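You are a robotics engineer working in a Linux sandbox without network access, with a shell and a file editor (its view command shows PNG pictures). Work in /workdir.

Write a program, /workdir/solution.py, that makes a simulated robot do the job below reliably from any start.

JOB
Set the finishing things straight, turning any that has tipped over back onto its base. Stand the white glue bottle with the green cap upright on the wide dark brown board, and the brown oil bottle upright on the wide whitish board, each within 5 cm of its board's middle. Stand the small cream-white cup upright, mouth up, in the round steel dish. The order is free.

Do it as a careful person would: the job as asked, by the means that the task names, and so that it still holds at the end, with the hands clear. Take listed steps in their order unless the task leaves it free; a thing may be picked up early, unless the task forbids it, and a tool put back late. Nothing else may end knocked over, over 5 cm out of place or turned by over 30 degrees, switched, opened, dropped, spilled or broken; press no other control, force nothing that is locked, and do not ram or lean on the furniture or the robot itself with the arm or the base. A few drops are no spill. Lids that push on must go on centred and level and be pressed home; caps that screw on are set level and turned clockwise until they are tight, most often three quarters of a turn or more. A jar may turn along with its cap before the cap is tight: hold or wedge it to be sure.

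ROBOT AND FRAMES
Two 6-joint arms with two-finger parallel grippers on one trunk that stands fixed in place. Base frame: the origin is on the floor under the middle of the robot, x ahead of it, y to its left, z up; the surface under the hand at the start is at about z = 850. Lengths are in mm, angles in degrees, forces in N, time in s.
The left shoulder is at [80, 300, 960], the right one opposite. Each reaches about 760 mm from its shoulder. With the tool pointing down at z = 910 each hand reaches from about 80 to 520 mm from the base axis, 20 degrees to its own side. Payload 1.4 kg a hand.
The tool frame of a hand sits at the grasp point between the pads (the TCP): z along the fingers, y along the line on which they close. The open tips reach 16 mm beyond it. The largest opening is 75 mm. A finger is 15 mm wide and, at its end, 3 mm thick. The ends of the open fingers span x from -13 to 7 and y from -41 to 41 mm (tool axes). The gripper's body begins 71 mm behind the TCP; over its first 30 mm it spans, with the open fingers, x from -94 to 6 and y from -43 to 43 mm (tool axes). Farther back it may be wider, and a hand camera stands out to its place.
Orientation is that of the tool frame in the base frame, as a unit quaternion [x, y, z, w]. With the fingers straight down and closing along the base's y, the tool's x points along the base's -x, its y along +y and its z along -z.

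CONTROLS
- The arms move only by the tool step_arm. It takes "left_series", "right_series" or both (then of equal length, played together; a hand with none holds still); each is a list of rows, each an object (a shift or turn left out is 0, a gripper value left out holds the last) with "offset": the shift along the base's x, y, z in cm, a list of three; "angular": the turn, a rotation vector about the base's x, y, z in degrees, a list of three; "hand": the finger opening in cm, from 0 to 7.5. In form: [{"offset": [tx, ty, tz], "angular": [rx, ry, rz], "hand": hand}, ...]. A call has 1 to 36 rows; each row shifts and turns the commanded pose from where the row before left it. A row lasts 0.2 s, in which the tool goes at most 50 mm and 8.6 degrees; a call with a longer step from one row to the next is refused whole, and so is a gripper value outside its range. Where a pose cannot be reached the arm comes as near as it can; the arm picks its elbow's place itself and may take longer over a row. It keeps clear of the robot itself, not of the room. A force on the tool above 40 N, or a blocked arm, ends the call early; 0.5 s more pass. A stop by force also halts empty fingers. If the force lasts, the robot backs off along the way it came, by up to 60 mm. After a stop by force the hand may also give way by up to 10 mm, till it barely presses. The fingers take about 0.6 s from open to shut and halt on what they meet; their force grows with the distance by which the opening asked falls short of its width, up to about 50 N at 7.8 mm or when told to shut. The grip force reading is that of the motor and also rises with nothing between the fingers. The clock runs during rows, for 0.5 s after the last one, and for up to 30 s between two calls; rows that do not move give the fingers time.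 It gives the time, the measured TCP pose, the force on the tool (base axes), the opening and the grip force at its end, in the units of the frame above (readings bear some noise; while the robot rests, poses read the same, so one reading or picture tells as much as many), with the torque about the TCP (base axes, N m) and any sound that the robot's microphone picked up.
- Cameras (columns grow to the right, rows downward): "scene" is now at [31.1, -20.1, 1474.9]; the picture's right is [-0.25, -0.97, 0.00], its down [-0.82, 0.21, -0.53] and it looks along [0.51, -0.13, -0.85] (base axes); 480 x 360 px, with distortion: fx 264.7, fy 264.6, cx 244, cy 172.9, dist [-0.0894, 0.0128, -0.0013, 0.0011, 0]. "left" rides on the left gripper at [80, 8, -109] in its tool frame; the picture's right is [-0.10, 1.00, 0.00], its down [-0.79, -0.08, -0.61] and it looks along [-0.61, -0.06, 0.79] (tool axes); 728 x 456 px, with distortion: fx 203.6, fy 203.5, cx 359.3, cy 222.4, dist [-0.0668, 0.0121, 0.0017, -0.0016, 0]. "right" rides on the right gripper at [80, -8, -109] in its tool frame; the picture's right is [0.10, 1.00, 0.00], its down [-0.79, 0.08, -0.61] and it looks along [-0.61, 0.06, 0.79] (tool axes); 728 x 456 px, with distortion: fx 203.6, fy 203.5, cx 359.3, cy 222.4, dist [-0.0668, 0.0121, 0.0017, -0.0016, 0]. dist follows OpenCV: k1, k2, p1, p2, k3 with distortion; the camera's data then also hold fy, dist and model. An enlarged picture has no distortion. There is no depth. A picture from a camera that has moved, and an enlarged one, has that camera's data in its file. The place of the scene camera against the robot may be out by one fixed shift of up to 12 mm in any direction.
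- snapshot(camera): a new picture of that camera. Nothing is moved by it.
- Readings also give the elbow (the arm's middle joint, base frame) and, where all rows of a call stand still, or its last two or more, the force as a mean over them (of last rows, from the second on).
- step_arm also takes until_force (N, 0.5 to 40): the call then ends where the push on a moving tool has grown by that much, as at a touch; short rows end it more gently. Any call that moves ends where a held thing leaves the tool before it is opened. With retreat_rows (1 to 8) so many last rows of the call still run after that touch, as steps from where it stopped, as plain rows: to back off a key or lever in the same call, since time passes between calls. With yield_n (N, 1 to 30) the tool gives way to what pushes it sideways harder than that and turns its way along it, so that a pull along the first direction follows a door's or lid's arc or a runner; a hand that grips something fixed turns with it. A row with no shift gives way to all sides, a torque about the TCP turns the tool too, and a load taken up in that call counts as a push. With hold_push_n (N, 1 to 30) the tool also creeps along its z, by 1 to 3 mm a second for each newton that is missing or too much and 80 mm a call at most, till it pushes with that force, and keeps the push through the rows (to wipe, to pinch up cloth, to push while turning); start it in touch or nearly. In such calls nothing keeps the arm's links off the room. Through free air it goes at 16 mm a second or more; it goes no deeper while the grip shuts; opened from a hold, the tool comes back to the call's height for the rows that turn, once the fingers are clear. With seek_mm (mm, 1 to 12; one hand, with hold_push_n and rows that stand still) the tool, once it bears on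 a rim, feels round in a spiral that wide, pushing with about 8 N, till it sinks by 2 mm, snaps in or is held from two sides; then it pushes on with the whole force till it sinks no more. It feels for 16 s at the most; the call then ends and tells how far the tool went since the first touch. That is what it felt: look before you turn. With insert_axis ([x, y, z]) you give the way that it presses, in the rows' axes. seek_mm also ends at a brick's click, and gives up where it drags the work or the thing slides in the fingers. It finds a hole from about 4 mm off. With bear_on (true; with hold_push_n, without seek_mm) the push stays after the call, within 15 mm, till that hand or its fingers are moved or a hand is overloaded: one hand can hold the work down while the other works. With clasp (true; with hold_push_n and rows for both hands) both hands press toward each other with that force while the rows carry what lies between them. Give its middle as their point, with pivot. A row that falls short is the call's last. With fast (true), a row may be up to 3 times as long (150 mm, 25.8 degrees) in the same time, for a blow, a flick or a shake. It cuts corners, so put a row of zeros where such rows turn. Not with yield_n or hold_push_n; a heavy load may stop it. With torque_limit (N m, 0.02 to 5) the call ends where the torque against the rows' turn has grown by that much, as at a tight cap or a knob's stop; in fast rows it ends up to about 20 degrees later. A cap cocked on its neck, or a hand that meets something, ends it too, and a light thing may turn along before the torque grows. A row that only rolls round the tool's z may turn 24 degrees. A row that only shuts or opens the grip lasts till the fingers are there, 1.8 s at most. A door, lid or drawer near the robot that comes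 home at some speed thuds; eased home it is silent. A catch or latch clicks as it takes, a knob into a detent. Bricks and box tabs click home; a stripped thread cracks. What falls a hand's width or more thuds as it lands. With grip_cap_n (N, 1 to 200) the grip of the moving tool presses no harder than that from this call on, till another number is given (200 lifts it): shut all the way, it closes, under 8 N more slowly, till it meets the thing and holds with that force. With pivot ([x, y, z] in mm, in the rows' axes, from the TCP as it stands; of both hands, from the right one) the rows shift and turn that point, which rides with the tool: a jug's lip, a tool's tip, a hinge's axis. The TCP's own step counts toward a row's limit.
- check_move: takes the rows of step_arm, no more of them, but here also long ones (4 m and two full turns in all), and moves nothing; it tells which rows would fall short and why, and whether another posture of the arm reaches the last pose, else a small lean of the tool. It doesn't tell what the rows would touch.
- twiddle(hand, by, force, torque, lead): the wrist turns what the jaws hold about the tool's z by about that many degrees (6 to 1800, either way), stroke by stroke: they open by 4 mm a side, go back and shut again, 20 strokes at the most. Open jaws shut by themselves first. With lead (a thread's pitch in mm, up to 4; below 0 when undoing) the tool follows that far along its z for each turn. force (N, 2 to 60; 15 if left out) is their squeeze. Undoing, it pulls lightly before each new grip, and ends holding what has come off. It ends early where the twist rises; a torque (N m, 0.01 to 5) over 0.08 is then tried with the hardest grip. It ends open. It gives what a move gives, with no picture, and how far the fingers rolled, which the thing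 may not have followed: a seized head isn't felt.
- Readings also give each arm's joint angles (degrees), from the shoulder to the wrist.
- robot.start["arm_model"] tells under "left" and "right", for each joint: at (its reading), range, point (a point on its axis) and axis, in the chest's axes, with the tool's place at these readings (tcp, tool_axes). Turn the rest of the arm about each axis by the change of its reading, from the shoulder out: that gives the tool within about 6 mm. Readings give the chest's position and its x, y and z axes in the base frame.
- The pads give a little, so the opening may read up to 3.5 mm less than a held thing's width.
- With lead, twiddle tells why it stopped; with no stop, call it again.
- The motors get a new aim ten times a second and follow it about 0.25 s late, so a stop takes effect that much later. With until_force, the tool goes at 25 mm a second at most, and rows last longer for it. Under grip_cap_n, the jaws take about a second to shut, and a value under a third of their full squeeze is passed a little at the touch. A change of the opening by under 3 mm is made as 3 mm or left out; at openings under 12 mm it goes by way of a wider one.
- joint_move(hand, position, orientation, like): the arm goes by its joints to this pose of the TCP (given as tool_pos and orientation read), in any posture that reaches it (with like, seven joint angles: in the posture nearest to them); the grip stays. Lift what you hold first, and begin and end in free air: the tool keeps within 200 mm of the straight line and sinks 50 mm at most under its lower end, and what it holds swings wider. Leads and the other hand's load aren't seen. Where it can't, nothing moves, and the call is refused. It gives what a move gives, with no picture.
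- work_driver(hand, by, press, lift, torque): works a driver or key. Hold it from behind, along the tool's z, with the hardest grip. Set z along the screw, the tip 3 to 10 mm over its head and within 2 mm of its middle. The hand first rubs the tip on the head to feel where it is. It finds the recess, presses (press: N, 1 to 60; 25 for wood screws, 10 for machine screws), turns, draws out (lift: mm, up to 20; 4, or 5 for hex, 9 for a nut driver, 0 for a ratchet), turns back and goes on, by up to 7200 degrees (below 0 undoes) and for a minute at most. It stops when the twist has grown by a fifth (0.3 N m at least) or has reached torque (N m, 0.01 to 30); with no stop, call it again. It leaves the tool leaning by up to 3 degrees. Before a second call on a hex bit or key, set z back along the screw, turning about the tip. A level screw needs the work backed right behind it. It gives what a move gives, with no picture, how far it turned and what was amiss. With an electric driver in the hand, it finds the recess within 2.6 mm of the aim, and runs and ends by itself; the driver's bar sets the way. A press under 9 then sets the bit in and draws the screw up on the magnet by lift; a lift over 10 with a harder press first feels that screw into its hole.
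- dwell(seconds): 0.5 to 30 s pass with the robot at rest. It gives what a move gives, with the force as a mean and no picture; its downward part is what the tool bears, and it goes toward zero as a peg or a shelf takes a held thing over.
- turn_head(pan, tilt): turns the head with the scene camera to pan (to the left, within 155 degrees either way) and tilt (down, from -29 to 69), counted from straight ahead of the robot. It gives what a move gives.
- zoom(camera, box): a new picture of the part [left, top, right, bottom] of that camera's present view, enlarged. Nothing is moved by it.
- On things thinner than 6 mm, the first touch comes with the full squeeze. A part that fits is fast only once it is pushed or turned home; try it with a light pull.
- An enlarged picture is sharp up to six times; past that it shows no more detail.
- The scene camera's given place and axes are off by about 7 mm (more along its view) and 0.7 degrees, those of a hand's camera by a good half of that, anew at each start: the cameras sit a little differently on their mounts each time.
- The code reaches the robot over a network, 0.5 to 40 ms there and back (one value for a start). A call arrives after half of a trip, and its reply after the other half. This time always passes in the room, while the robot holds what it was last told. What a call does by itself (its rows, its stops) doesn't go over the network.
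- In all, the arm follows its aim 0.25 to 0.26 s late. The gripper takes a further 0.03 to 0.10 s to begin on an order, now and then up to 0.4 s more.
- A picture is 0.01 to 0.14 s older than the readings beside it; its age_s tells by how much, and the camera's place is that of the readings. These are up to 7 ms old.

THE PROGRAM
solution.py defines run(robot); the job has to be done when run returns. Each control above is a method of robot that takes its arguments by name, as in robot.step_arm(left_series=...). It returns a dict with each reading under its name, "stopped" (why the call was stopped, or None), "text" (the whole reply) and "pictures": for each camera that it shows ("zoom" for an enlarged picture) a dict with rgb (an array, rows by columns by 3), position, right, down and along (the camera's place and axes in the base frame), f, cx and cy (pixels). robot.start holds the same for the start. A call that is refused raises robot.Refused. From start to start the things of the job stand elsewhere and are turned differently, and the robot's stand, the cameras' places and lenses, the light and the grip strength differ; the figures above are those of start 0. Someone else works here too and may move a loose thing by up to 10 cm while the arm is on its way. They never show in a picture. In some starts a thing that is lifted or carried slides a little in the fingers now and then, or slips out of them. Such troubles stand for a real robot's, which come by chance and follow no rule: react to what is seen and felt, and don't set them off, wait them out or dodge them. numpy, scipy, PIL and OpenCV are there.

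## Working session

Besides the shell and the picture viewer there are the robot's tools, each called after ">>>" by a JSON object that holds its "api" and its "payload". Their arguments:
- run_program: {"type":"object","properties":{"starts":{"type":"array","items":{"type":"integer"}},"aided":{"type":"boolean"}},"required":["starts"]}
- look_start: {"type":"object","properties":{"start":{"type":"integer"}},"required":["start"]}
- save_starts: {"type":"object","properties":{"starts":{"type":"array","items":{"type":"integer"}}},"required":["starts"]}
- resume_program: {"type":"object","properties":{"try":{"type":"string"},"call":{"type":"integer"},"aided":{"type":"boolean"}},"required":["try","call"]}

Start 0 reads:
time_s: 0.0
left_tool_pos: [398.1, 297.3, 887.4]
left_orientation: [0.005, 1.0, -0.003, 0.003]
left_wrist_force: [-0.4, 0.0, 0.0]
left_wrist_torque: [-0.01, 0.01, 0.0]
left_opening: 75.0
left_grasp_force: 0.1
left_joint angles: [0.3, 26.5, 0.0, 92.9, 60.2, 89.7, -0.3]
left_elbow: [198.1, 298.9, 1196.2]
right_tool_pos: [399.0, -297.8, 885.8]
right_orientation: [-0.004, 1.0, 0.003, 0.004]
right_wrist_force: [0.6, 1.2, -0.4]
right_wrist_torque: [0.0, 0.01, 0.0]
right_opening: 75.0
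right_grasp_force: 0.1
right_joint angles: [0.2, 26.6, 0.0, 93.1, 59.8, 89.7, -0.3]
right_elbow: [198.2, -299.0, 1196.0]
chest position: [-0.0, 0.0, 960.0]
chest axes: [[1.0, 0.0, 0.0], [0.0, 1.0, 0.0], [0.0, 0.0, 1.0]]
head pan, tilt: [-14.6, 58.0]
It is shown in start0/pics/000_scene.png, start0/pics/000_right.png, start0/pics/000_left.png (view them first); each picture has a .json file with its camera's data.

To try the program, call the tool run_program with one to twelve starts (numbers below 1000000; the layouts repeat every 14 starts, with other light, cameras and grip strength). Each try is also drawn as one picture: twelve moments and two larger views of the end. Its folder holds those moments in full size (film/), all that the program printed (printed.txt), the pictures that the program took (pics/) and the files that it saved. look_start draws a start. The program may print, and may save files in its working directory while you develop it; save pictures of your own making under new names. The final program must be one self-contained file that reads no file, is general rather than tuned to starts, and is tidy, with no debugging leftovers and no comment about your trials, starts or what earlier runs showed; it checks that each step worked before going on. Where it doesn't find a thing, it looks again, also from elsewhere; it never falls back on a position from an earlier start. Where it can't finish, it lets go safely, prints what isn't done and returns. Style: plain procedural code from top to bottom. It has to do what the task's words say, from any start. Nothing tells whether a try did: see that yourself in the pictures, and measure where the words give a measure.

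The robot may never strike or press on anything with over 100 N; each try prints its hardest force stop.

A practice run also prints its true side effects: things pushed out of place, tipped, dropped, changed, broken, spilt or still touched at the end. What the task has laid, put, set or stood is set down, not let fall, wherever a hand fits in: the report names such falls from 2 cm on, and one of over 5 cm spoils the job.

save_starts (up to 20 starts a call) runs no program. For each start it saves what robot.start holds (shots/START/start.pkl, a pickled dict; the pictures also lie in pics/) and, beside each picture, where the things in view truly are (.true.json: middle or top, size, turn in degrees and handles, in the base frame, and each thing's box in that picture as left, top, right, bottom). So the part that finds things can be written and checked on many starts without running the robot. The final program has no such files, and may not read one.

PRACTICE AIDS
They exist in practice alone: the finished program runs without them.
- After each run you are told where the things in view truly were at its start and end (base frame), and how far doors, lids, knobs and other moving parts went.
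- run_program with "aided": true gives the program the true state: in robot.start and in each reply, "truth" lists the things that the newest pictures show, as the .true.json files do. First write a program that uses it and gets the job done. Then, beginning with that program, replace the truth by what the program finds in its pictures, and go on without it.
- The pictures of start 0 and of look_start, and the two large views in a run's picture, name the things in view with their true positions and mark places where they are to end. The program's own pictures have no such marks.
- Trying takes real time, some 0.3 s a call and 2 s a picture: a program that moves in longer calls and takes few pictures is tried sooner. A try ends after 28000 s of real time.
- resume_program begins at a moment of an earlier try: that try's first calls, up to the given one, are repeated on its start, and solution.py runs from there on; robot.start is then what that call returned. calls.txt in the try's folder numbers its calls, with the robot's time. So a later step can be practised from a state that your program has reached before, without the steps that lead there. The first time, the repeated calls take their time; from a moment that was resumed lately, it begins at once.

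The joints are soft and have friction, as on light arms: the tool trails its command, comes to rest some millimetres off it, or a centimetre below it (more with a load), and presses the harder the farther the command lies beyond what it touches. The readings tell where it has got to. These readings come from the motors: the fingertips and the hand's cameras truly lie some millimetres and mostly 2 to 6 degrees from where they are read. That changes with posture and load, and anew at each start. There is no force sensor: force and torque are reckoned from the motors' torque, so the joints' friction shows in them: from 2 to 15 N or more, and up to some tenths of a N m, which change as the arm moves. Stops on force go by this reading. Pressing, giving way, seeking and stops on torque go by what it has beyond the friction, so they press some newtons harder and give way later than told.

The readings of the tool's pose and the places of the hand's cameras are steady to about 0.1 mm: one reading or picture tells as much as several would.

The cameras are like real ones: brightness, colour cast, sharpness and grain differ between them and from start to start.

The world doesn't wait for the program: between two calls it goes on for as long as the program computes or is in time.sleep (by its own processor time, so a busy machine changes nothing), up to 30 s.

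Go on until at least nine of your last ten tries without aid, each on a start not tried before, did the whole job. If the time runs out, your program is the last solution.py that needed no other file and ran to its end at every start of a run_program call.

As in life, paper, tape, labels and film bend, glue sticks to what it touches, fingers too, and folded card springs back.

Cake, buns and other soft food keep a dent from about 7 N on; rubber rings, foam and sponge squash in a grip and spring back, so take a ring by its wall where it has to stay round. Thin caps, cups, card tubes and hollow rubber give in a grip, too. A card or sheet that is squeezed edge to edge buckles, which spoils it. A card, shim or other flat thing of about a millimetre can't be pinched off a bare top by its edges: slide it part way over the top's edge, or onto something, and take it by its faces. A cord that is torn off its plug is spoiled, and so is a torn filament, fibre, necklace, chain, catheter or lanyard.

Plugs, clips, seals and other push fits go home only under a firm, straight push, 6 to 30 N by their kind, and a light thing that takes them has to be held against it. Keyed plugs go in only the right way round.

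```bash
cd /workdir; ls -laR . | head -50; cat start0/pics/*.json; nproc; free -g; python3 -c "import cv2, scipy, numpy; print(cv2.__version__, scipy.__version__, numpy.__version__)"; pip list 2>/dev/null
```

```text
.:
total 16
drwxr-xr-x  4 agent agent 4096 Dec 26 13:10 .
drwxr-xr-x 22 root  root  4096 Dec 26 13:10 ..
drwxr-xr-x  2 agent agent 4096 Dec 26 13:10 pics
drwxr-xr-x  3 agent agent 4096 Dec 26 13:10 start0

./pics:
total 8
drwxr-xr-x 2 agent agent 4096 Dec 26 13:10 .
drwxr-xr-x 4 agent agent 4096 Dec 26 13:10 ..

./start0:
total 12
drwxr-xr-x 3 agent agent 4096 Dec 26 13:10 .
drwxr-xr-x 4 agent agent 4096 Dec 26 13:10 ..
drwxr-xr-x 2 agent agent 4096 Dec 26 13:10 pics

./start0/pics:
total 1112
drwxr-xr-x 2 agent agent   4096 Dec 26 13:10 .
drwxr-xr-x 3 agent agent   4096 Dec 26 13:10 ..
-rw-r--r-- 1 agent agent    274 Jan  1  1970 000_left.json
-rw-r--r-- 1 agent agent 447903 Jan  1  1970 000_left.png
-rw-r--r-- 1 agent agent    273 Jan  1  1970 000_right.json
-rw-r--r-- 1 agent agent 419335 Jan  1  1970 000_right.png
-rw-r--r-- 1 agent agent    274 Jan  1  1970 000_scene.json
-rw-r--r-- 1 agent agent 245279 Jan  1  1970 000_scene.png
{"position": [317.3, 306.7, 996.9], "right": [0.1081, 0.9941, -0.0056], "down": [0.783, -0.0818, 0.6166], "along": [0.6125, -0.071, -0.7873], "f": 203.6, "cx": 359.3, "cy": 222.4, "fy": 203.5, "dist": [-0.0668, 0.0121, 0.0017, -0.0016, 0], "model": "radial", "age_s": 0.034}{"position": [318.8, -306.6, 994.4], "right": [-0.1065, 0.9943, 0.0053], "down": [0.7813, 0.0804, 0.6189], "along": [0.615, 0.0701, -0.7854], "f": 203.6, "cx": 359.3, "cy": 222.4, "fy": 203.5, "dist": [-0.0668, 0.0121, 0.0017, -0.0016, 0], "model": "radial", "age_s": 0.05}{"position": [31.1, -20.1, 1474.9], "right": [-0.2528, -0.9675, 0.0], "down": [-0.8201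, 0.2143, -0.5306], "along": [0.5134, -0.1342, -0.8476], "f": 264.7, "cx": 244.0, "cy": 172.9, "fy": 264.6, "dist": [-0.0894, 0.0128, -0.0013, 0.0011, 0], "model": "radial", "age_s": 0.04}2
               total        used        free      shared  buff/cache   available
Mem:               3           0           3           0           0           3
Swap:              0           0           0
4.12.0 1.16.1 2.3.5
```

View /workdir/start0/pics/000_scene.png

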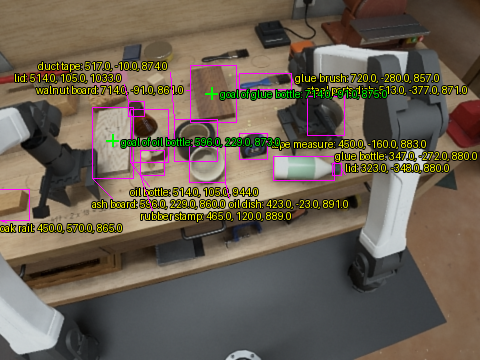

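View /workdir/start0/pics/000_right.png

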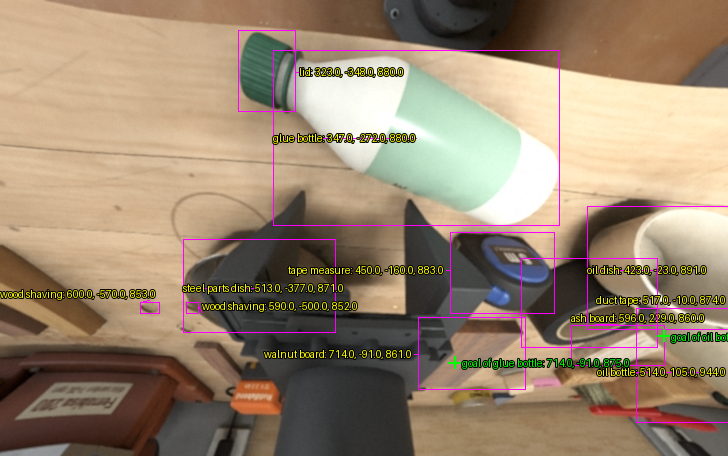

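View /workdir/start0/pics/000_left.png

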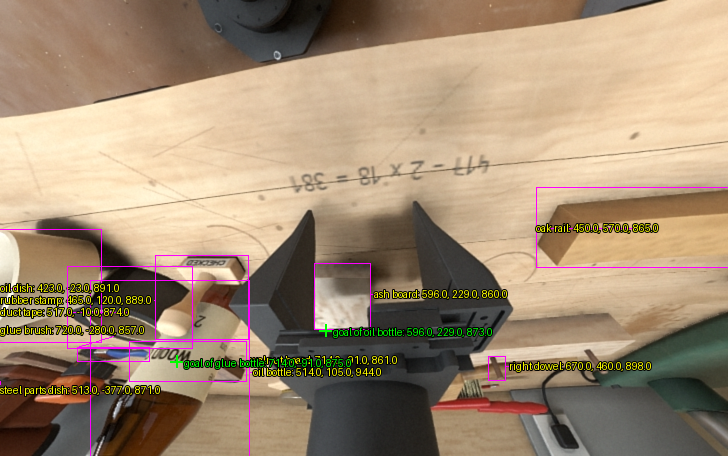

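>>> {"api": "save_starts", "payload": {"starts": [0,1,2,3,4,5,6,7,8,9,10,11,12,13,14,15,16,17,18,19]}}

```text
shots/0: start.pkl, pics/000_scene.true.json, pics/000_right.true.json, pics/000_left.true.json
shots/1: start.pkl, pics/000_scene.true.json, pics/000_right.true.json, pics/000_left.true.json
shots/2: start.pkl, pics/000_scene.true.json, pics/000_right.true.json, pics/000_left.true.json
shots/3: start.pkl, pics/000_scene.true.json, pics/000_right.true.json, pics/000_left.true.json
shots/4: start.pkl, pics/000_scene.true.json, pics/000_right.true.json, pics/000_left.true.json
shots/5: start.pkl, pics/000_scene.true.json, pics/000_right.true.json, pics/000_left.true.json
shots/6: start.pkl, pics/000_scene.true.json, pics/000_right.true.json, pics/000_left.true.json
shots/7: start.pkl, pics/000_scene.true.json, pics/000_right.true.json, pics/000_left.true.json
shots/8: start.pkl, pics/000_scene.true.json, pics/000_right.true.json, pics/000_left.true.json
shots/9: start.pkl, pics/000_scene.true.json, pics/000_right.true.json, pics/000_left.true.json
shots/10: start.pkl, pics/000_scene.true.json, pics/000_right.true.json, pics/000_left.true.json
start 11: the simulator could not run this start; take another
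shots/12: start.pkl, pics/000_scene.true.json, pics/000_right.true.json, pics/000_left.true.json
start 13: the simulator could not run this start; take another
shots/14: start.pkl, pics/000_scene.true.json, pics/000_right.true.json, pics/000_left.true.json
shots/15: start.pkl, pics/000_scene.true.json, pics/000_right.true.json, pics/000_left.true.json
shots/16: start.pkl, pics/000_scene.true.json, pics/000_right.true.json, pics/000_left.true.json
shots/17: start.pkl, pics/000_scene.true.json, pics/000_right.true.json, pics/000_left.true.json
shots/18: start.pkl, pics/000_scene.true.json, pics/000_right.true.json, pics/000_left.true.json
shots/19: start.pkl, pics/000_scene.true.json, pics/000_right.true.json, pics/000_left.true.json
```

```bash
cd /workdir; ls -R shots/0; cat shots/0/pics/000_scene.true.json; echo; python3 -c "
import pickle
d=pickle.load(open('shots/0/start.pkl','rb'))
for k,v in d.items():
    if k=='pictures':
        for c,p in v.items():
            print(c,{a:(b if a!='rgb' else b.shape) for a,b in p.items()})
    else: print(k,':',v)
"
```

```text
shots/0:
pics
start.pkl

shots/0/pics:
000_left.json
000_left.png
000_left.true.json
000_right.json
000_right.png
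000_right.true.json
000_scene.json
000_scene.png
000_scene.true.json
{"time_s": 0.0, "things": [{"name": "glue bottle", "centre": [347.0, -272.0, 880.0], "size": [60.0, 60.0, 168.0], "yaw": -17.0, "tilt": 90, "foot_top_z": [847.0, 913.0], "box": [273, 156, 334, 180]}, {"name": "walnut board", "centre": [714.0, -91.0, 861.0], "size": [240.0, 110.0, 22.0], "yaw": 179.0, "tilt": 0, "foot_top_z": [850.0, 872.0], "box": [190, 65, 236, 122]}, {"name": "oil bottle", "centre": [514.0, 105.0, 944.0], "size": [64.0, 64.0, 188.0], "yaw": -90.0, "tilt": 0, "foot_top_z": [850.0, 1038.0], "box": [130, 109, 168, 162]}, {"name": "ash board", "centre": [596.0, 229.0, 860.0], "size": [240.0, 110.0, 20.0], "yaw": -5.0, "tilt": 0, "foot_top_z": [850.0, 870.0], "box": [92, 107, 133, 178]}, {"name": "oil dish", "centre": [423.0, -23.0, 891.0], "size": [90.0, 88.0, 46.0], "yaw": -85.0, "tilt": 46, "foot_top_z": [838.0, 944.0], "box": [189, 146, 225, 182]}, {"name": "lid", "centre": [323.0, -348.0, 880.0], "size": [30.0, 30.0, 16.0], "yaw": -17.0, "tilt": 90, "foot_top_z": [864.0, 896.0], "box": [332, 163, 341, 175]}, {"name": "steel parts dish", "centre": [513.0, -377.0, 871.0], "size": [150.0, 146.0, 42.0], "yaw": 128.0, "tilt": 0, "foot_top_z": [850.0, 892.0], "box": [307, 96, 344, 135]}, {"name": "tape measure", "centre": [450.0, -160.0, 883.0], "size": [72.0, 32.0, 67.0], "yaw": -90.0, "tilt": 1, "foot_top_z": [850.0, 917.0], "box": [239, 133, 267, 159]}, {"name": "rubber stamp", "centre": [465.0, 120.0, 889.0], "size": [62.0, 28.0, 78.0], "yaw": -96.0, "tilt": 0, "foot_top_z": [850.0, 928.0], "handles": [[465.0, 120.0, 910.0]], "box": [140, 150, 164, 175]}, {"name": "lid", "centre": [514.0, 105.0, 1033.0], "size": [32.0, 32.0, 16.0], "yaw": -90.0, "tilt": 0, "foot_top_z": [1025.0, 1041.0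], "box": [128, 101, 144, 116]}, {"name": "oak rail", "centre": [450.0, 570.0, 865.0], "size": [200.0, 50.0, 30.0], "yaw": -90.0, "tilt": 0, "foot_top_z": [850.0, 880.0], "box": [-17, 189, 29, 220]}, {"name": "wood shaving", "centre": [590.0, -500.0, 852.0], "size": [29.0, 23.0, 5.0], "yaw": -128.0, "tilt": 0, "foot_top_z": [850.0, 855.0]}, {"name": "duct tape", "centre": [517.0, -10.0, 874.0], "size": [115.0, 115.0, 48.0], "yaw": -90.0, "tilt": 0, "foot_top_z": [850.0, 898.0], "box": [174, 119, 217, 161]}, {"name": "right dowel", "centre": [670.0, 460.0, 898.0], "moves": "slides", "axis": [0.0, 0.0, -1.0], "now": 0.0, "shut_open": [0.0, 14.0]}, {"name": "glue brush", "centre": [720.0, -280.0, 857.0], "size": [176.0, 41.0, 13.0], "yaw": -90.0, "tilt": 0, "foot_top_z": [850.0, 863.0], "handles": [[720.0, -229.0, 856.0]], "box": [239, 73, 291, 89]}, {"name": "wood shaving", "centre": [600.0, -570.0, 853.0], "size": [23.0, 20.0, 7.0], "yaw": 8.0, "tilt": 0, "foot_top_z": [850.0, 857.0]}]}
stopped : None
text : time_s: 0.0
left_tool_pos: [398.1, 297.3, 887.4]
left_orientation: [0.005, 1.0, -0.003, 0.003]
left_wrist_force: [-0.4, 0.0, 0.0]
left_wrist_torque: [-0.01, 0.01, 0.0]
left_opening: 75.0
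left_grasp_force: 0.1
left_joint angles: [0.3, 26.5, 0.0, 92.9, 60.2, 89.7, -0.3]
left_elbow: [198.1, 298.9, 1196.2]
right_tool_pos: [399.0, -297.8, 885.8]
right_orientation: [-0.004, 1.0, 0.003, 0.004]
right_wrist_force: [0.6, 1.2, -0.4]
right_wrist_torque: [0.0, 0.01, 0.0]
right_opening: 75.0
right_grasp_force: 0.1
right_joint angles: [0.2, 26.6, 0.0, 93.1, 59.8, 89.7, -0.3]
right_elbow: [198.2, -299.0, 1196.0]
chest position: [-0.0, 0.0, 960.0]
chest axes: [[1.0, 0.0, 0.0], [0.0, 1.0, 0.0], [0.0, 0.0, 1.0]]
head pan, tilt: [-14.6, 58.0]
time_s : 0.0
left_tool_pos : [398.1, 297.3, 887.4]
left_orientation : [0.005, 1.0, -0.003, 0.003]
left_wrist_force : [-0.4, 0.0, 0.0]
left_wrist_torque : [-0.01, 0.01, 0.0]
left_opening : 75.0
left_grasp_force : 0.1
left_joint angles : [0.3, 26.5, 0.0, 92.9, 60.2, 89.7, -0.3]
left_elbow : [198.1, 298.9, 1196.2]
right_tool_pos : [399.0, -297.8, 885.8]
right_orientation : [-0.004, 1.0, 0.003, 0.004]
right_wrist_force : [0.6, 1.2, -0.4]
right_wrist_torque : [0.0, 0.01, 0.0]
right_opening : 75.0
right_grasp_force : 0.1
right_joint angles : [0.2, 26.6, 0.0, 93.1, 59.8, 89.7, -0.3]
right_elbow : [198.2, -299.0, 1196.0]
chest position : [-0.0, 0.0, 960.0]
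chest axes : [[1.0, 0.0, 0.0], [0.0, 1.0, 0.0], [0.0, 0.0, 1.0]]
head pan, tilt : [-14.6, 58.0]
scene {'position': array([  31.1,  -20.1, 1474.9]), 'right': array([-0.2528, -0.9675,  0.    ]), 'down': array([-0.8201,  0.2143, -0.5306]), 'along': array([ 0.5134, -0.1342, -0.8476]), 'f': 264.7, 'cx': 244.0, 'cy': 172.9, 'fy': 264.6, 'dist': array([-0.0894,  0.0128, -0.0013,  0.0011,  0.    ]), 'model': 'radial', 'age_s': 0.04, 'rgb': (360, 480, 3)}
right {'position': array([ 318.8, -306.6,  994.4]), 'right': array([-0.1065,  0.9943,  0.0053]), 'down': array([0.7813, 0.0804, 0.6189]), 'along': array([ 0.615 ,  0.0701, -0.7854]), 'f': 203.6, 'cx': 359.3, 'cy': 222.4, 'fy': 203.5, 'dist': array([-0.0668,  0.0121,  0.0017, -0.0016,  0.    ]), 'model': 'radial', 'age_s': 0.05, 'rgb': (456, 728, 3)}
left {'position': array([317.3, 306.7, 996.9]), 'right': array([ 0.1081,  0.9941, -0.0056]), 'down': array([ 0.783 , -0.0818,  0.6166]), 'along': array([ 0.6125, -0.071 , -0.7873]), 'f': 203.6, 'cx': 359.3, 'cy': 222.4, 'fy': 203.5, 'dist': array([-0.0668,  0.0121,  0.0017, -0.0016,  0.    ]), 'model': 'radial', 'age_s': 0.034, 'rgb': (456, 728, 3)}
arm_model : {'left': {'at': [0.33, 26.52, 0.0, 92.93, 60.24, 89.65, -0.27], 'range': [[-148.0, 173.0], [-88.0, 118.0], [0.0, 0.0], [2.0, 175.0], [-88.0, 88.0], [2.0, 178.0], [-118.0, 118.0]], 'point': [[60.0, 300.0, -40.9], [80.0, 299.9, 0.0], [80.0, 299.9, 0.0], [197.9, 299.2, 236.2], [440.7, 297.8, 168.0], [480.6, 297.6, 94.2], [441.3, 297.6, 58.7]], 'axis': [[0.0, 0.0, -1.0], [0.0057, 1.0, 0.0], [0.0, 0.0, 0.0], [0.0057, 1.0, 0.0], [0.0057, 1.0, 0.0], [1.0, -0.0057, 0.0055], [-0.0054, 0.0061, 1.0]], 'slides': [False, False, False, False, False, False, False], 'tcp': [398.0, 297.3, -72.5], 'tool_axes': [[-0.9999, 0.0104, -0.0055], [0.0105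, 0.9999, -0.006], [0.0054, -0.0061, -1.0]]}, 'right': {'at': [0.21, 26.62, 0.0, 93.1, 59.77, 89.67, -0.32], 'range': [[-148.0, 173.0], [-88.0, 118.0], [0.0, 0.0], [2.0, 175.0], [-88.0, 88.0], [2.0, 178.0], [-118.0, 118.0]], 'point': [[60.0, -300.0, -40.9], [80.0, -299.9, 0.0], [80.0, -299.9, 0.0], [198.3, -299.5, 236.0], [440.8, -298.6, 166.7], [481.0, -298.4, 93.0], [441.8, -298.4, 57.4]], 'axis': [[0.0, 0.0, 1.0], [-0.0037, 1.0, 0.0], [0.0, 0.0, 0.0], [-0.0037, 1.0, 0.0], [-0.0037, 1.0, 0.0], [-1.0, -0.0037, -0.0089], [0.0089, 0.0058, -0.9999]], 'slides': [False, False, False, False, False, False, False], 'tcp': [398.9, -298.0, -74.0], 'tool_axes': [[-0.9999, -0.0093, -0.0089], [-0.0093, 0.9999, 0.0057], [0.0089, 0.0058, -0.9999]]}}
```

```bash
cd /workdir; mkdir -p dev; cat > dev/summ.py <<'E'
import json,glob,pickle,sys,os
for s in sorted(int(x) for x in os.listdir('shots')):
    if len(sys.argv)>1 and str(s) not in sys.argv[1:]: continue
    if not os.path.exists(f'shots/{s}/start.pkl'): continue
    d=pickle.load(open(f'shots/{s}/start.pkl','rb'))
    print('==',s,d['left_tool_pos'],d['right_tool_pos'],d['head pan, tilt'],d['chest position'], d['pictures']['scene']['position'])
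    th={}
    for c in ['scene','left','right']:
        for t in json.load(open(f'shots/{s}/pics/000_{c}.true.json'))['things']:
            th[(t['name'],tuple(t['centre']))]=t
    for k in sorted(th):
        t=th[k]
        if 'shaving' in t['name']: continue
        print('  ',t['name'].ljust(18),t['centre'],t.get('size'),'yaw',t.get('yaw'),'tilt',t.get('tilt'),t.get('foot_top_z'))
E
python3 dev/summ.py 0 1 2 3 4 5 6 7 8 9 10 12 14 15
```

```text
== 0 [398.1, 297.3, 887.4] [399.0, -297.8, 885.8] [-14.6, 58.0] [-0.0, 0.0, 960.0] [  31.1  -20.1 1474.9]
   ash board          [596.0, 229.0, 860.0] [240.0, 110.0, 20.0] yaw -5.0 tilt 0 [850.0, 870.0]
   duct tape          [517.0, -10.0, 874.0] [115.0, 115.0, 48.0] yaw -90.0 tilt 0 [850.0, 898.0]
   glue bottle        [347.0, -272.0, 880.0] [60.0, 60.0, 168.0] yaw -17.0 tilt 90 [847.0, 913.0]
   glue brush         [720.0, -280.0, 857.0] [176.0, 41.0, 13.0] yaw -90.0 tilt 0 [850.0, 863.0]
   lid                [323.0, -348.0, 880.0] [30.0, 30.0, 16.0] yaw -17.0 tilt 90 [864.0, 896.0]
   lid                [514.0, 105.0, 1033.0] [32.0, 32.0, 16.0] yaw -90.0 tilt 0 [1025.0, 1041.0]
   oak rail           [450.0, 570.0, 865.0] [200.0, 50.0, 30.0] yaw -90.0 tilt 0 [850.0, 880.0]
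   oil bottle         [514.0, 105.0, 944.0] [64.0, 64.0, 188.0] yaw -90.0 tilt 0 [850.0, 1038.0]
   oil dish           [423.0, -23.0, 891.0] [90.0, 88.0, 46.0] yaw -85.0 tilt 46 [838.0, 944.0]
   right dowel        [670.0, 460.0, 898.0] None yaw None tilt None None
   rubber stamp       [465.0, 120.0, 889.0] [62.0, 28.0, 78.0] yaw -96.0 tilt 0 [850.0, 928.0]
   steel parts dish   [513.0, -377.0, 871.0] [150.0, 146.0, 42.0] yaw 128.0 tilt 0 [850.0, 892.0]
   tape measure       [450.0, -160.0, 883.0] [72.0, 32.0, 67.0] yaw -90.0 tilt 1 [850.0, 917.0]
   walnut board       [714.0, -91.0, 861.0] [240.0, 110.0, 22.0] yaw 179.0 tilt 0 [850.0, 872.0]
== 1 [398.0, 299.7, 884.7] [305.9, -298.3, 884.3] [-1.0, 48.0] [-0.0, 0.0, 960.1] [  46.2   -1.6 1489.8]Traceback (most recent call last):
  File "/workdir/dev/summ.py", line 10, in <module>
    th[(t['name'],tuple(t['centre']))]=t
                        ~^^^^^^^^^^
KeyError: 'centre'
```

```bash
cd /workdir; cat > dev/mont.py <<'E'
import pickle,cv2,numpy as np,sys
def mont(starts,out,cam='scene',scale=1.5,cols=2):
    ims=[]
    for s in starts:
        d=pickle.load(open(f'shots/{s}/start.pkl','rb'))
        im=cv2.resize(d['pictures'][cam]['rgb'][:,:,::-1].copy(),None,fx=scale,fy=scale,interpolation=cv2.INTER_CUBIC)
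        cv2.putText(im,str(s),(5,25),0,1,(0,255,255),2)
        ims.append(im)
    while len(ims)%cols: ims.append(ims[0]*0)
    cv2.imwrite(out,np.vstack([np.hstack(ims[i:i+cols]) for i in range(0,len(ims),cols)]))
if __name__=='__main__':
    mont([0,1,2,3],'dev/m0.png',scale=1.8)
    mont([4,5,6,7],'dev/m1.png',scale=1.8)
    mont([8,9,10,12],'dev/m2.png',scale=1.8)
E
python3 dev/mont.py
```

```text
(no output)
```

```bash
cd /workdir; sed -i "s/th\[(t\['name'\],tuple(t\['centre'\]))\]=t/t.setdefault('centre',t.get('top',[0,0,0])); th[(t['name'],tuple(t['centre']))]=t/" dev/summ.py; python3 dev/summ.py 1 2 3 4 5 6 7 8 9 10 12 14 15 | grep -v ' lid '
```

```text
== 1 [398.0, 299.7, 884.7] [305.9, -298.3, 884.3] [-1.0, 48.0] [-0.0, 0.0, 960.1] [  46.2   -1.6 1489.8]
   ash board          [588.0, 295.0, 860.0] [240.0, 110.0, 20.0] yaw 167.0 tilt 0 [850.0, 870.0]
   duct tape          [567.0, 40.0, 874.0] [115.0, 115.0, 48.0] yaw -90.0 tilt 0 [850.0, 898.0]
   glue bottle        [403.0, -228.0, 880.0] [60.0, 60.0, 168.0] yaw -10.0 tilt 90 [839.0, 921.0]
   middle bench drawer [579.0, 75.0, 695.0] None yaw None tilt None None
   oak rail           [500.0, 620.0, 865.0] [200.0, 50.0, 30.0] yaw -90.0 tilt 0 [850.0, 880.0]
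   oil bottle         [564.0, 155.0, 944.0] [64.0, 64.0, 188.0] yaw -90.0 tilt 0 [850.0, 1038.0]
   oil dish           [473.0, 27.0, 891.0] [90.0, 88.0, 46.0] yaw -85.0 tilt 46 [838.0, 944.0]
   right bench drawer [579.0, -515.0, 695.0] None yaw None tilt None None
   right dowel        [720.0, 510.0, 898.0] None yaw None tilt None None
   rubber stamp       [515.0, 170.0, 889.0] [62.0, 28.0, 78.0] yaw -96.0 tilt 0 [850.0, 928.0]
   spare dish         [563.0, -265.0, 864.0] [94.0, 94.0] yaw 66.0 tilt None None
   steel parts dish   [563.0, -265.0, 871.0] [150.0, 146.0, 42.0] yaw 66.0 tilt 0 [850.0, 892.0]
   tape measure       [499.0, -106.0, 883.0] [72.0, 32.0, 67.0] yaw -94.0 tilt 1 [850.0, 917.0]
   walnut board       [726.0, 75.0, 861.0] [240.0, 110.0, 22.0] yaw -98.0 tilt 0 [850.0, 872.0]
== 2 [396.1, 301.4, 888.9] [394.9, -297.6, 884.0] [-7.2, 46.5] [-0.1, -0.1, 959.8] [  47.3  -11.8 1492.3]
   ash board          [695.0, 219.0, 860.0] [240.0, 110.0, 20.0] yaw 88.0 tilt 0 [850.0, 870.0]
   duct tape          [567.0, 40.0, 874.0] [115.0, 115.0, 48.0] yaw -90.0 tilt 0 [850.0, 898.0]
   glue bottle        [491.0, -253.0, 879.0] [60.0, 60.0, 168.0] yaw -1.0 tilt 90 [842.0, 916.0]
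   middle bench drawer [579.0, 75.0, 695.0] None yaw None tilt None None
   oak rail           [500.0, 620.0, 865.0] [200.0, 50.0, 30.0] yaw -90.0 tilt 0 [850.0, 880.0]
   oil bottle         [564.0, 155.0, 944.0] [64.0, 64.0, 188.0] yaw -90.0 tilt 0 [850.0, 1038.0]
   oil dish           [473.0, 27.0, 891.0] [90.0, 88.0, 46.0] yaw -85.0 tilt 46 [838.0, 944.0]
   right bench drawer [579.0, -515.0, 695.0] None yaw None tilt None None
   rubber stamp       [515.0, 170.0, 889.0] [62.0, 28.0, 78.0] yaw -96.0 tilt 0 [850.0, 928.0]
   spare dish         [633.0, -257.0, 864.0] [94.0, 94.0] yaw -79.0 tilt None None
   steel parts dish   [633.0, -257.0, 871.0] [150.0, 146.0, 42.0] yaw -79.0 tilt 0 [850.0, 892.0]
   tape measure       [500.0, -110.0, 883.0] [72.0, 32.0, 67.0] yaw -90.0 tilt 1 [850.0, 917.0]
   walnut board       [769.0, -6.0, 861.0] [240.0, 110.0, 22.0] yaw -17.0 tilt 0 [850.0, 872.0]
== 3 [398.8, 297.1, 886.1] [397.4, -300.9, 884.7] [-7.7, 40.4] [-0.0, -0.1, 960.0] [  53.2  -13.5 1502.7]
   ash board          [700.0, 280.0, 860.0] [240.0, 110.0, 20.0] yaw -96.0 tilt 0 [850.0, 870.0]
   duct tape          [567.0, 40.0, 874.0] [115.0, 115.0, 48.0] yaw -90.0 tilt 0 [850.0, 898.0]
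   glue bottle        [491.0, -253.0, 879.0] [60.0, 60.0, 168.0] yaw -1.0 tilt 90 [842.0, 916.0]
   middle bench drawer [579.0, 75.0, 695.0] None yaw None tilt None None
   oak rail           [500.0, 620.0, 865.0] [200.0, 50.0, 30.0] yaw -90.0 tilt 0 [850.0, 880.0]
   oil bottle         [564.0, 155.0, 944.0] [64.0, 64.0, 188.0] yaw -90.0 tilt 0 [850.0, 1038.0]
   oil dish           [473.0, 27.0, 891.0] [90.0, 88.0, 46.0] yaw -85.0 tilt 46 [838.0, 944.0]
   right bench drawer [579.0, -515.0, 695.0] None yaw None tilt None None
   rubber stamp       [515.0, 170.0, 889.0] [62.0, 28.0, 78.0] yaw -96.0 tilt 0 [850.0, 928.0]
   spare dish         [631.0, -278.0, 864.0] [94.0, 94.0] yaw -168.0 tilt None None
   steel parts dish   [631.0, -278.0, 871.0] [150.0, 146.0, 42.0] yaw -168.0 tilt 0 [850.0, 892.0]
   tape measure       [500.0, -110.0, 883.0] [72.0, 32.0, 67.0] yaw -90.0 tilt 1 [850.0, 917.0]
   walnut board       [700.0, 10.0, 861.0] [240.0, 110.0, 22.0] yaw -82.0 tilt 0 [850.0, 872.0]
== 4 [398.3, 297.4, 887.2] [305.9, -299.9, 884.6] [0.8, 55.0] [0.1, -0.1, 960.0] [3.7600e+01 1.2000e+00 1.4791e+03]
   ash board          [646.0, 303.0, 860.0] [240.0, 110.0, 20.0] yaw 90.0 tilt 0 [850.0, 870.0]
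   duct tape          [517.0, 40.0, 874.0] [115.0, 115.0, 48.0] yaw -90.0 tilt 0 [850.0, 898.0]
   glue bottle        [441.0, -253.0, 879.0] [60.0, 60.0, 168.0] yaw -1.0 tilt 90 [842.0, 916.0]
   middle bench drawer [529.0, 75.0, 695.0] None yaw None tilt None None
   oak rail           [450.0, 620.0, 865.0] [200.0, 50.0, 30.0] yaw -90.0 tilt 0 [850.0, 880.0]
   oil bottle         [514.0, 155.0, 944.0] [64.0, 64.0, 188.0] yaw -90.0 tilt 0 [850.0, 1038.0]
   oil dish           [423.0, 27.0, 891.0] [90.0, 88.0, 46.0] yaw -85.0 tilt 46 [838.0, 944.0]
   right bench drawer [529.0, -515.0, 695.0] None yaw None tilt None None
   right dowel        [670.0, 510.0, 898.0] None yaw None tilt None None
   rubber stamp       [465.0, 170.0, 889.0] [62.0, 28.0, 78.0] yaw -96.0 tilt 0 [850.0, 928.0]
   spare dish         [572.0, -327.0, 864.0] [94.0, 94.0] yaw 157.0 tilt None None
   steel parts dish   [572.0, -327.0, 871.0] [150.0, 146.0, 42.0] yaw 157.0 tilt 0 [850.0, 892.0]
   tape measure       [450.0, -110.0, 883.0] [72.0, 32.0, 67.0] yaw -90.0 tilt 1 [850.0, 917.0]
   walnut board       [650.0, 10.0, 861.0] [240.0, 110.0, 22.0] yaw -82.0 tilt 0 [850.0, 872.0]
== 5 [398.0, 297.9, 885.2] [396.5, -297.8, 884.3] [0.7, 48.7] [0.1, -0.1, 959.9] [4.5400e+01 1.1000e+00 1.4887e+03]
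   ash board          [555.0, 364.0, 860.0] [240.0, 110.0, 20.0] yaw 4.0 tilt 0 [850.0, 870.0]
   duct tape          [517.0, 40.0, 874.0] [115.0, 115.0, 48.0] yaw -90.0 tilt 0 [850.0, 898.0]
   glue bottle        [346.0, -210.0, 880.0] [60.0, 60.0, 168.0] yaw -9.0 tilt 90 [844.0, 916.0]
   middle bench drawer [529.0, 75.0, 695.0] None yaw None tilt None None
   oil bottle         [514.0, 155.0, 944.0] [64.0, 64.0, 188.0] yaw -90.0 tilt 0 [850.0, 1038.0]
   oil dish           [423.0, 27.0, 891.0] [90.0, 88.0, 46.0] yaw -85.0 tilt 46 [838.0, 944.0]
   right bench drawer [529.0, -515.0, 695.0] None yaw None tilt None None
   rubber stamp       [465.0, 170.0, 889.0] [62.0, 28.0, 78.0] yaw -96.0 tilt 0 [850.0, 928.0]
   spare dish         [517.0, -256.0, 864.0] [94.0, 94.0] yaw 9.0 tilt None None
   steel parts dish   [517.0, -256.0, 871.0] [150.0, 146.0, 42.0] yaw 9.0 tilt 0 [850.0, 892.0]
   tape measure       [450.0, -110.0, 883.0] [72.0, 32.0, 67.0] yaw -90.0 tilt 1 [850.0, 917.0]
   walnut board       [650.0, 10.0, 861.0] [240.0, 110.0, 22.0] yaw -82.0 tilt 0 [850.0, 872.0]
== 6 [398.7, 302.9, 884.1] [322.5, -547.4, 887.3] [-4.1, 46.2] [0.1, -0.0, 960.1] [  48.1   -6.7 1492.8]
   ash board          [687.0, 249.0, 860.0] [240.0, 110.0, 20.0] yaw -14.0 tilt 0 [850.0, 870.0]
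   ash offcut         [465.0, 690.0, 862.0] [70.0, 40.0, 25.0] yaw -60.0 tilt 0 [850.0, 875.0]
   duct tape          [617.0, -10.0, 874.0] [115.0, 115.0, 48.0] yaw -90.0 tilt 0 [850.0, 898.0]
   glue bottle        [541.0, -303.0, 879.0] [60.0, 60.0, 168.0] yaw -1.0 tilt 90 [842.0, 916.0]
   middle bench drawer [629.0, 25.0, 695.0] None yaw None tilt None None
   oak rail           [550.0, 570.0, 865.0] [200.0, 50.0, 30.0] yaw -90.0 tilt 0 [850.0, 880.0]
   oak stick          [670.0, -680.0, 862.0] [160.0, 32.0, 24.0] yaw 0.0 tilt 0 [850.0, 874.0]
   oil bottle         [614.0, 105.0, 944.0] [64.0, 64.0, 188.0] yaw -90.0 tilt 0 [850.0, 1038.0]
   oil dish           [523.0, -23.0, 891.0] [90.0, 88.0, 46.0] yaw -85.0 tilt 46 [838.0, 944.0]
   right bench drawer [629.0, -565.0, 695.0] None yaw None tilt None None
   right dowel        [770.0, 460.0, 898.0] None yaw None tilt None None
   rubber stamp       [565.0, 120.0, 889.0] [62.0, 28.0, 78.0] yaw -96.0 tilt 0 [850.0, 928.0]
   spare dish         [690.0, -296.0, 864.0] [94.0, 94.0] yaw -23.0 tilt None None
   walnut board       [757.0, -33.0, 861.0] [240.0, 110.0, 22.0] yaw -83.0 tilt 0 [850.0, 872.0]
== 7 [397.6, 301.8, 885.4] [397.9, -301.4, 884.2] [-3.7, 49.3] [-0.0, 0.1, 960.1] [  44.5   -5.9 1487.7]
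   ash board          [696.0, 321.0, 860.0] [240.0, 110.0, 20.0] yaw 95.0 tilt 0 [850.0, 870.0]
   duct tape          [567.0, 40.0, 874.0] [115.0, 115.0, 48.0] yaw -90.0 tilt 0 [850.0, 898.0]
   glue bottle        [491.0, -253.0, 879.0] [60.0, 60.0, 168.0] yaw -1.0 tilt 90 [842.0, 916.0]
   middle bench drawer [579.0, 75.0, 695.0] None yaw None tilt None None
   oak rail           [500.0, 620.0, 865.0] [200.0, 50.0, 30.0] yaw -90.0 tilt 0 [850.0, 880.0]
   oil bottle         [564.0, 155.0, 944.0] [64.0, 64.0, 188.0] yaw -90.0 tilt 0 [850.0, 1038.0]
   oil dish           [473.0, 27.0, 891.0] [90.0, 88.0, 46.0] yaw -85.0 tilt 46 [838.0, 944.0]
   right bench drawer [579.0, -515.0, 695.0] None yaw None tilt None None
   rubber stamp       [515.0, 170.0, 889.0] [62.0, 28.0, 78.0] yaw -96.0 tilt 0 [850.0, 928.0]
   spare dish         [600.0, -285.0, 864.0] [94.0, 94.0] yaw 124.0 tilt None None
   steel parts dish   [600.0, -285.0, 871.0] [150.0, 146.0, 42.0] yaw 124.0 tilt 0 [850.0, 892.0]
   tape measure       [500.0, -110.0, 883.0] [72.0, 32.0, 67.0] yaw -90.0 tilt 1 [850.0, 917.0]
   walnut board       [714.0, 8.0, 861.0] [240.0, 110.0, 22.0] yaw -91.0 tilt 0 [850.0, 872.0]
== 8 [397.8, 300.3, 885.0] [398.4, -303.3, 884.4] [-4.0, 49.7] [-0.0, 0.0, 959.6] [  44.1   -6.3 1487.2]
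   ash board          [674.0, 273.0, 860.0] [240.0, 110.0, 20.0] yaw 87.0 tilt 0 [850.0, 870.0]
   duct tape          [567.0, 40.0, 874.0] [115.0, 115.0, 48.0] yaw -90.0 tilt 0 [850.0, 898.0]
   glue bottle        [491.0, -253.0, 879.0] [60.0, 60.0, 168.0] yaw -1.0 tilt 90 [842.0, 916.0]
   middle bench drawer [579.0, 75.0, 695.0] None yaw None tilt None None
   oak rail           [500.0, 620.0, 865.0] [200.0, 50.0, 30.0] yaw -90.0 tilt 0 [850.0, 880.0]
   oil bottle         [564.0, 155.0, 944.0] [64.0, 64.0, 188.0] yaw -90.0 tilt 0 [850.0, 1038.0]
   oil dish           [473.0, 27.0, 891.0] [90.0, 88.0, 46.0] yaw -85.0 tilt 46 [838.0, 944.0]
   right bench drawer [579.0, -515.0, 695.0] None yaw None tilt None None
   rubber stamp       [515.0, 170.0, 889.0] [62.0, 28.0, 78.0] yaw -96.0 tilt 0 [850.0, 928.0]
   spare dish         [617.0, -261.0, 864.0] [94.0, 94.0] yaw 117.0 tilt None None
   steel parts dish   [617.0, -261.0, 871.0] [150.0, 146.0, 42.0] yaw 117.0 tilt 0 [850.0, 892.0]
   tape measure       [500.0, -110.0, 883.0] [72.0, 32.0, 67.0] yaw -90.0 tilt 1 [850.0, 917.0]
   walnut board       [700.0, 10.0, 861.0] [240.0, 110.0, 22.0] yaw -82.0 tilt 0 [850.0, 872.0]
== 9 [397.9, 300.0, 885.7] [316.3, -547.8, 887.0] [-9.9, 50.8] [-0.1, -0.2, 960.1] [  41.7  -15.3 1485.4]
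   ash board          [746.0, 255.0, 860.0] [240.0, 110.0, 20.0] yaw 86.0 tilt 0 [850.0, 870.0]
   duct tape          [617.0, -10.0, 874.0] [115.0, 115.0, 48.0] yaw -90.0 tilt 0 [850.0, 898.0]
   glue bottle        [541.0, -303.0, 879.0] [60.0, 60.0, 168.0] yaw -1.0 tilt 90 [842.0, 916.0]
   oak rail           [550.0, 570.0, 865.0] [200.0, 50.0, 30.0] yaw -90.0 tilt 0 [850.0, 880.0]
   oak stick          [670.0, -680.0, 862.0] [160.0, 32.0, 24.0] yaw 0.0 tilt 0 [850.0, 874.0]
   oil bottle         [614.0, 105.0, 944.0] [64.0, 64.0, 188.0] yaw -90.0 tilt 0 [850.0, 1038.0]
   oil dish           [523.0, -23.0, 891.0] [90.0, 88.0, 46.0] yaw -85.0 tilt 46 [838.0, 944.0]
   right bench drawer [629.0, -565.0, 695.0] None yaw None tilt None None
   rubber stamp       [565.0, 120.0, 889.0] [62.0, 28.0, 78.0] yaw -96.0 tilt 0 [850.0, 928.0]
   spare dish         [669.0, -339.0, 864.0] [94.0, 94.0] yaw -61.0 tilt None None
   steel parts dish   [669.0, -339.0, 871.0] [150.0, 146.0, 42.0] yaw -61.0 tilt 0 [850.0, 892.0]
   vice jaw           [410.0, -850.0, 920.0] None yaw None tilt None None
   vice screw bar     [335.0, -850.0, 896.0] None yaw None tilt None None
   walnut board       [742.0, -60.0, 861.0] [240.0, 110.0, 22.0] yaw -90.0 tilt 0 [850.0, 872.0]
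== 10 [397.3, 299.8, 885.5] [307.3, -555.3, 886.8] [-14.5, 50.8] [0.1, -0.1, 960.0] [  40.2  -22.3 1485.4]
   ash board          [560.0, 234.0, 860.0] [240.0, 110.0, 20.0] yaw 6.0 tilt 0 [850.0, 870.0]
   duct tape          [517.0, -10.0, 874.0] [115.0, 115.0, 48.0] yaw -90.0 tilt 0 [850.0, 898.0]
   glue bottle        [441.0, -303.0, 879.0] [60.0, 60.0, 168.0] yaw -1.0 tilt 90 [842.0, 916.0]
   oak rail           [450.0, 570.0, 865.0] [200.0, 50.0, 30.0] yaw -90.0 tilt 0 [850.0, 880.0]
   oak stick          [570.0, -680.0, 862.0] [160.0, 32.0, 24.0] yaw 0.0 tilt 0 [850.0, 874.0]
   oil bottle         [514.0, 105.0, 944.0] [64.0, 64.0, 188.0] yaw -90.0 tilt 0 [850.0, 1038.0]
   oil dish           [423.0, -23.0, 891.0] [90.0, 88.0, 46.0] yaw -85.0 tilt 46 [838.0, 944.0]
   right bench drawer [529.0, -565.0, 695.0] None yaw None tilt None None
   right dowel        [670.0, 460.0, 898.0] None yaw None tilt None None
   rubber stamp       [465.0, 120.0, 889.0] [62.0, 28.0, 78.0] yaw -96.0 tilt 0 [850.0, 928.0]
   spare dish         [564.0, -344.0, 864.0] [94.0, 94.0] yaw -158.0 tilt None None
   steel parts dish   [564.0, -344.0, 871.0] [150.0, 146.0, 42.0] yaw -158.0 tilt 0 [850.0, 892.0]
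   vice jaw           [310.0, -850.0, 920.0] None yaw None tilt None None
   walnut board       [725.0, -98.0, 861.0] [240.0, 110.0, 22.0] yaw -177.0 tilt 0 [850.0, 872.0]
== 12 [396.9, 302.4, 885.0] [307.5, -555.1, 886.4] [-3.5, 52.8] [0.1, 0.1, 960.1] [  40.3   -5.3 1482.3]
   ash board          [620.0, 224.0, 860.0] [240.0, 110.0, 20.0] yaw 90.0 tilt 0 [850.0, 870.0]
   duct tape          [517.0, -10.0, 874.0] [115.0, 115.0, 48.0] yaw -90.0 tilt 0 [850.0, 898.0]
   glue bottle        [441.0, -303.0, 879.0] [60.0, 60.0, 168.0] yaw -1.0 tilt 90 [842.0, 916.0]
   oak rail           [450.0, 570.0, 865.0] [200.0, 50.0, 30.0] yaw -90.0 tilt 0 [850.0, 880.0]
   oak stick          [570.0, -680.0, 862.0] [160.0, 32.0, 24.0] yaw 0.0 tilt 0 [850.0, 874.0]
   oil bottle         [514.0, 105.0, 944.0] [64.0, 64.0, 188.0] yaw -90.0 tilt 0 [850.0, 1038.0]
   oil dish           [423.0, -23.0, 891.0] [90.0, 88.0, 46.0] yaw -85.0 tilt 46 [838.0, 944.0]
   right bench drawer [529.0, -565.0, 695.0] None yaw None tilt None None
   rubber stamp       [465.0, 120.0, 889.0] [62.0, 28.0, 78.0] yaw -96.0 tilt 0 [850.0, 928.0]
   spare dish         [549.0, -390.0, 864.0] [94.0, 94.0] yaw 87.0 tilt None None
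   steel parts dish   [549.0, -390.0, 871.0] [150.0, 146.0, 42.0] yaw 87.0 tilt 0 [850.0, 892.0]
   vice jaw           [310.0, -850.0, 920.0] None yaw None tilt None None
   walnut board       [661.0, -37.0, 861.0] [240.0, 110.0, 22.0] yaw 91.0 tilt 0 [850.0, 872.0]
   walnut stick       [570.0, -755.0, 862.0] [160.0, 32.0, 24.0] yaw 5.0 tilt 0 [850.0, 874.0]
== 14 [397.6, 299.4, 887.2] [399.2, -298.0, 885.9] [0.7, 50.1] [-0.0, 0.1, 960.0] [4.3900e+01 1.2000e+00 1.4866e+03]
   ash board          [596.0, 229.0, 860.0] [240.0, 110.0, 20.0] yaw -5.0 tilt 0 [850.0, 870.0]
   duct tape          [517.0, -10.0, 874.0] [115.0, 115.0, 48.0] yaw -90.0 tilt 0 [850.0, 898.0]
   glue bottle        [347.0, -272.0, 880.0] [60.0, 60.0, 168.0] yaw -17.0 tilt 90 [847.0, 913.0]
   glue brush         [720.0, -280.0, 857.0] [176.0, 41.0, 13.0] yaw -90.0 tilt 0 [850.0, 863.0]
   oak rail           [450.0, 570.0, 865.0] [200.0, 50.0, 30.0] yaw -90.0 tilt 0 [850.0, 880.0]
   oil bottle         [514.0, 105.0, 944.0] [64.0, 64.0, 188.0] yaw -90.0 tilt 0 [850.0, 1038.0]
   oil dish           [423.0, -23.0, 891.0] [90.0, 88.0, 46.0] yaw -85.0 tilt 46 [838.0, 944.0]
   right dowel        [670.0, 460.0, 898.0] None yaw None tilt None None
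   rubber stamp       [465.0, 120.0, 889.0] [62.0, 28.0, 78.0] yaw -96.0 tilt 0 [850.0, 928.0]
   steel parts dish   [513.0, -377.0, 871.0] [150.0, 146.0, 42.0] yaw 128.0 tilt 0 [850.0, 892.0]
   tape measure       [450.0, -160.0, 883.0] [72.0, 32.0, 67.0] yaw -90.0 tilt 1 [850.0, 917.0]
   walnut board       [714.0, -91.0, 861.0] [240.0, 110.0, 22.0] yaw 179.0 tilt 0 [850.0, 872.0]
== 15 [398.6, 297.3, 885.3] [306.2, -299.9, 884.1] [-1.4, 56.1] [-0.1, -0.0, 960.0] [  36.1   -2.1 1477.5]
   ash board          [588.0, 295.0, 860.0] [240.0, 110.0, 20.0] yaw 167.0 tilt 0 [850.0, 870.0]
   duct tape          [567.0, 40.0, 874.0] [115.0, 115.0, 48.0] yaw -90.0 tilt 0 [850.0, 898.0]
   glue bottle        [403.0, -228.0, 880.0] [60.0, 60.0, 168.0] yaw -10.0 tilt 90 [839.0, 921.0]
   middle bench drawer [579.0, 75.0, 695.0] None yaw None tilt None None
   oak rail           [500.0, 620.0, 865.0] [200.0, 50.0, 30.0] yaw -90.0 tilt 0 [850.0, 880.0]
   oil bottle         [564.0, 155.0, 944.0] [64.0, 64.0, 188.0] yaw -90.0 tilt 0 [850.0, 1038.0]
   oil dish           [473.0, 27.0, 891.0] [90.0, 88.0, 46.0] yaw -85.0 tilt 46 [838.0, 944.0]
   right bench drawer [579.0, -515.0, 695.0] None yaw None tilt None None
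   right dowel        [720.0, 510.0, 898.0] None yaw None tilt None None
   rubber stamp       [515.0, 170.0, 889.0] [62.0, 28.0, 78.0] yaw -96.0 tilt 0 [850.0, 928.0]
   spare dish         [563.0, -265.0, 864.0] [94.0, 94.0] yaw 66.0 tilt None None
   steel parts dish   [563.0, -265.0, 871.0] [150.0, 146.0, 42.0] yaw 66.0 tilt 0 [850.0, 892.0]
   tape measure       [499.0, -106.0, 883.0] [72.0, 32.0, 67.0] yaw -94.0 tilt 1 [850.0, 917.0]
   walnut board       [726.0, 75.0, 861.0] [240.0, 110.0, 22.0] yaw -98.0 tilt 0 [850.0, 872.0]
```

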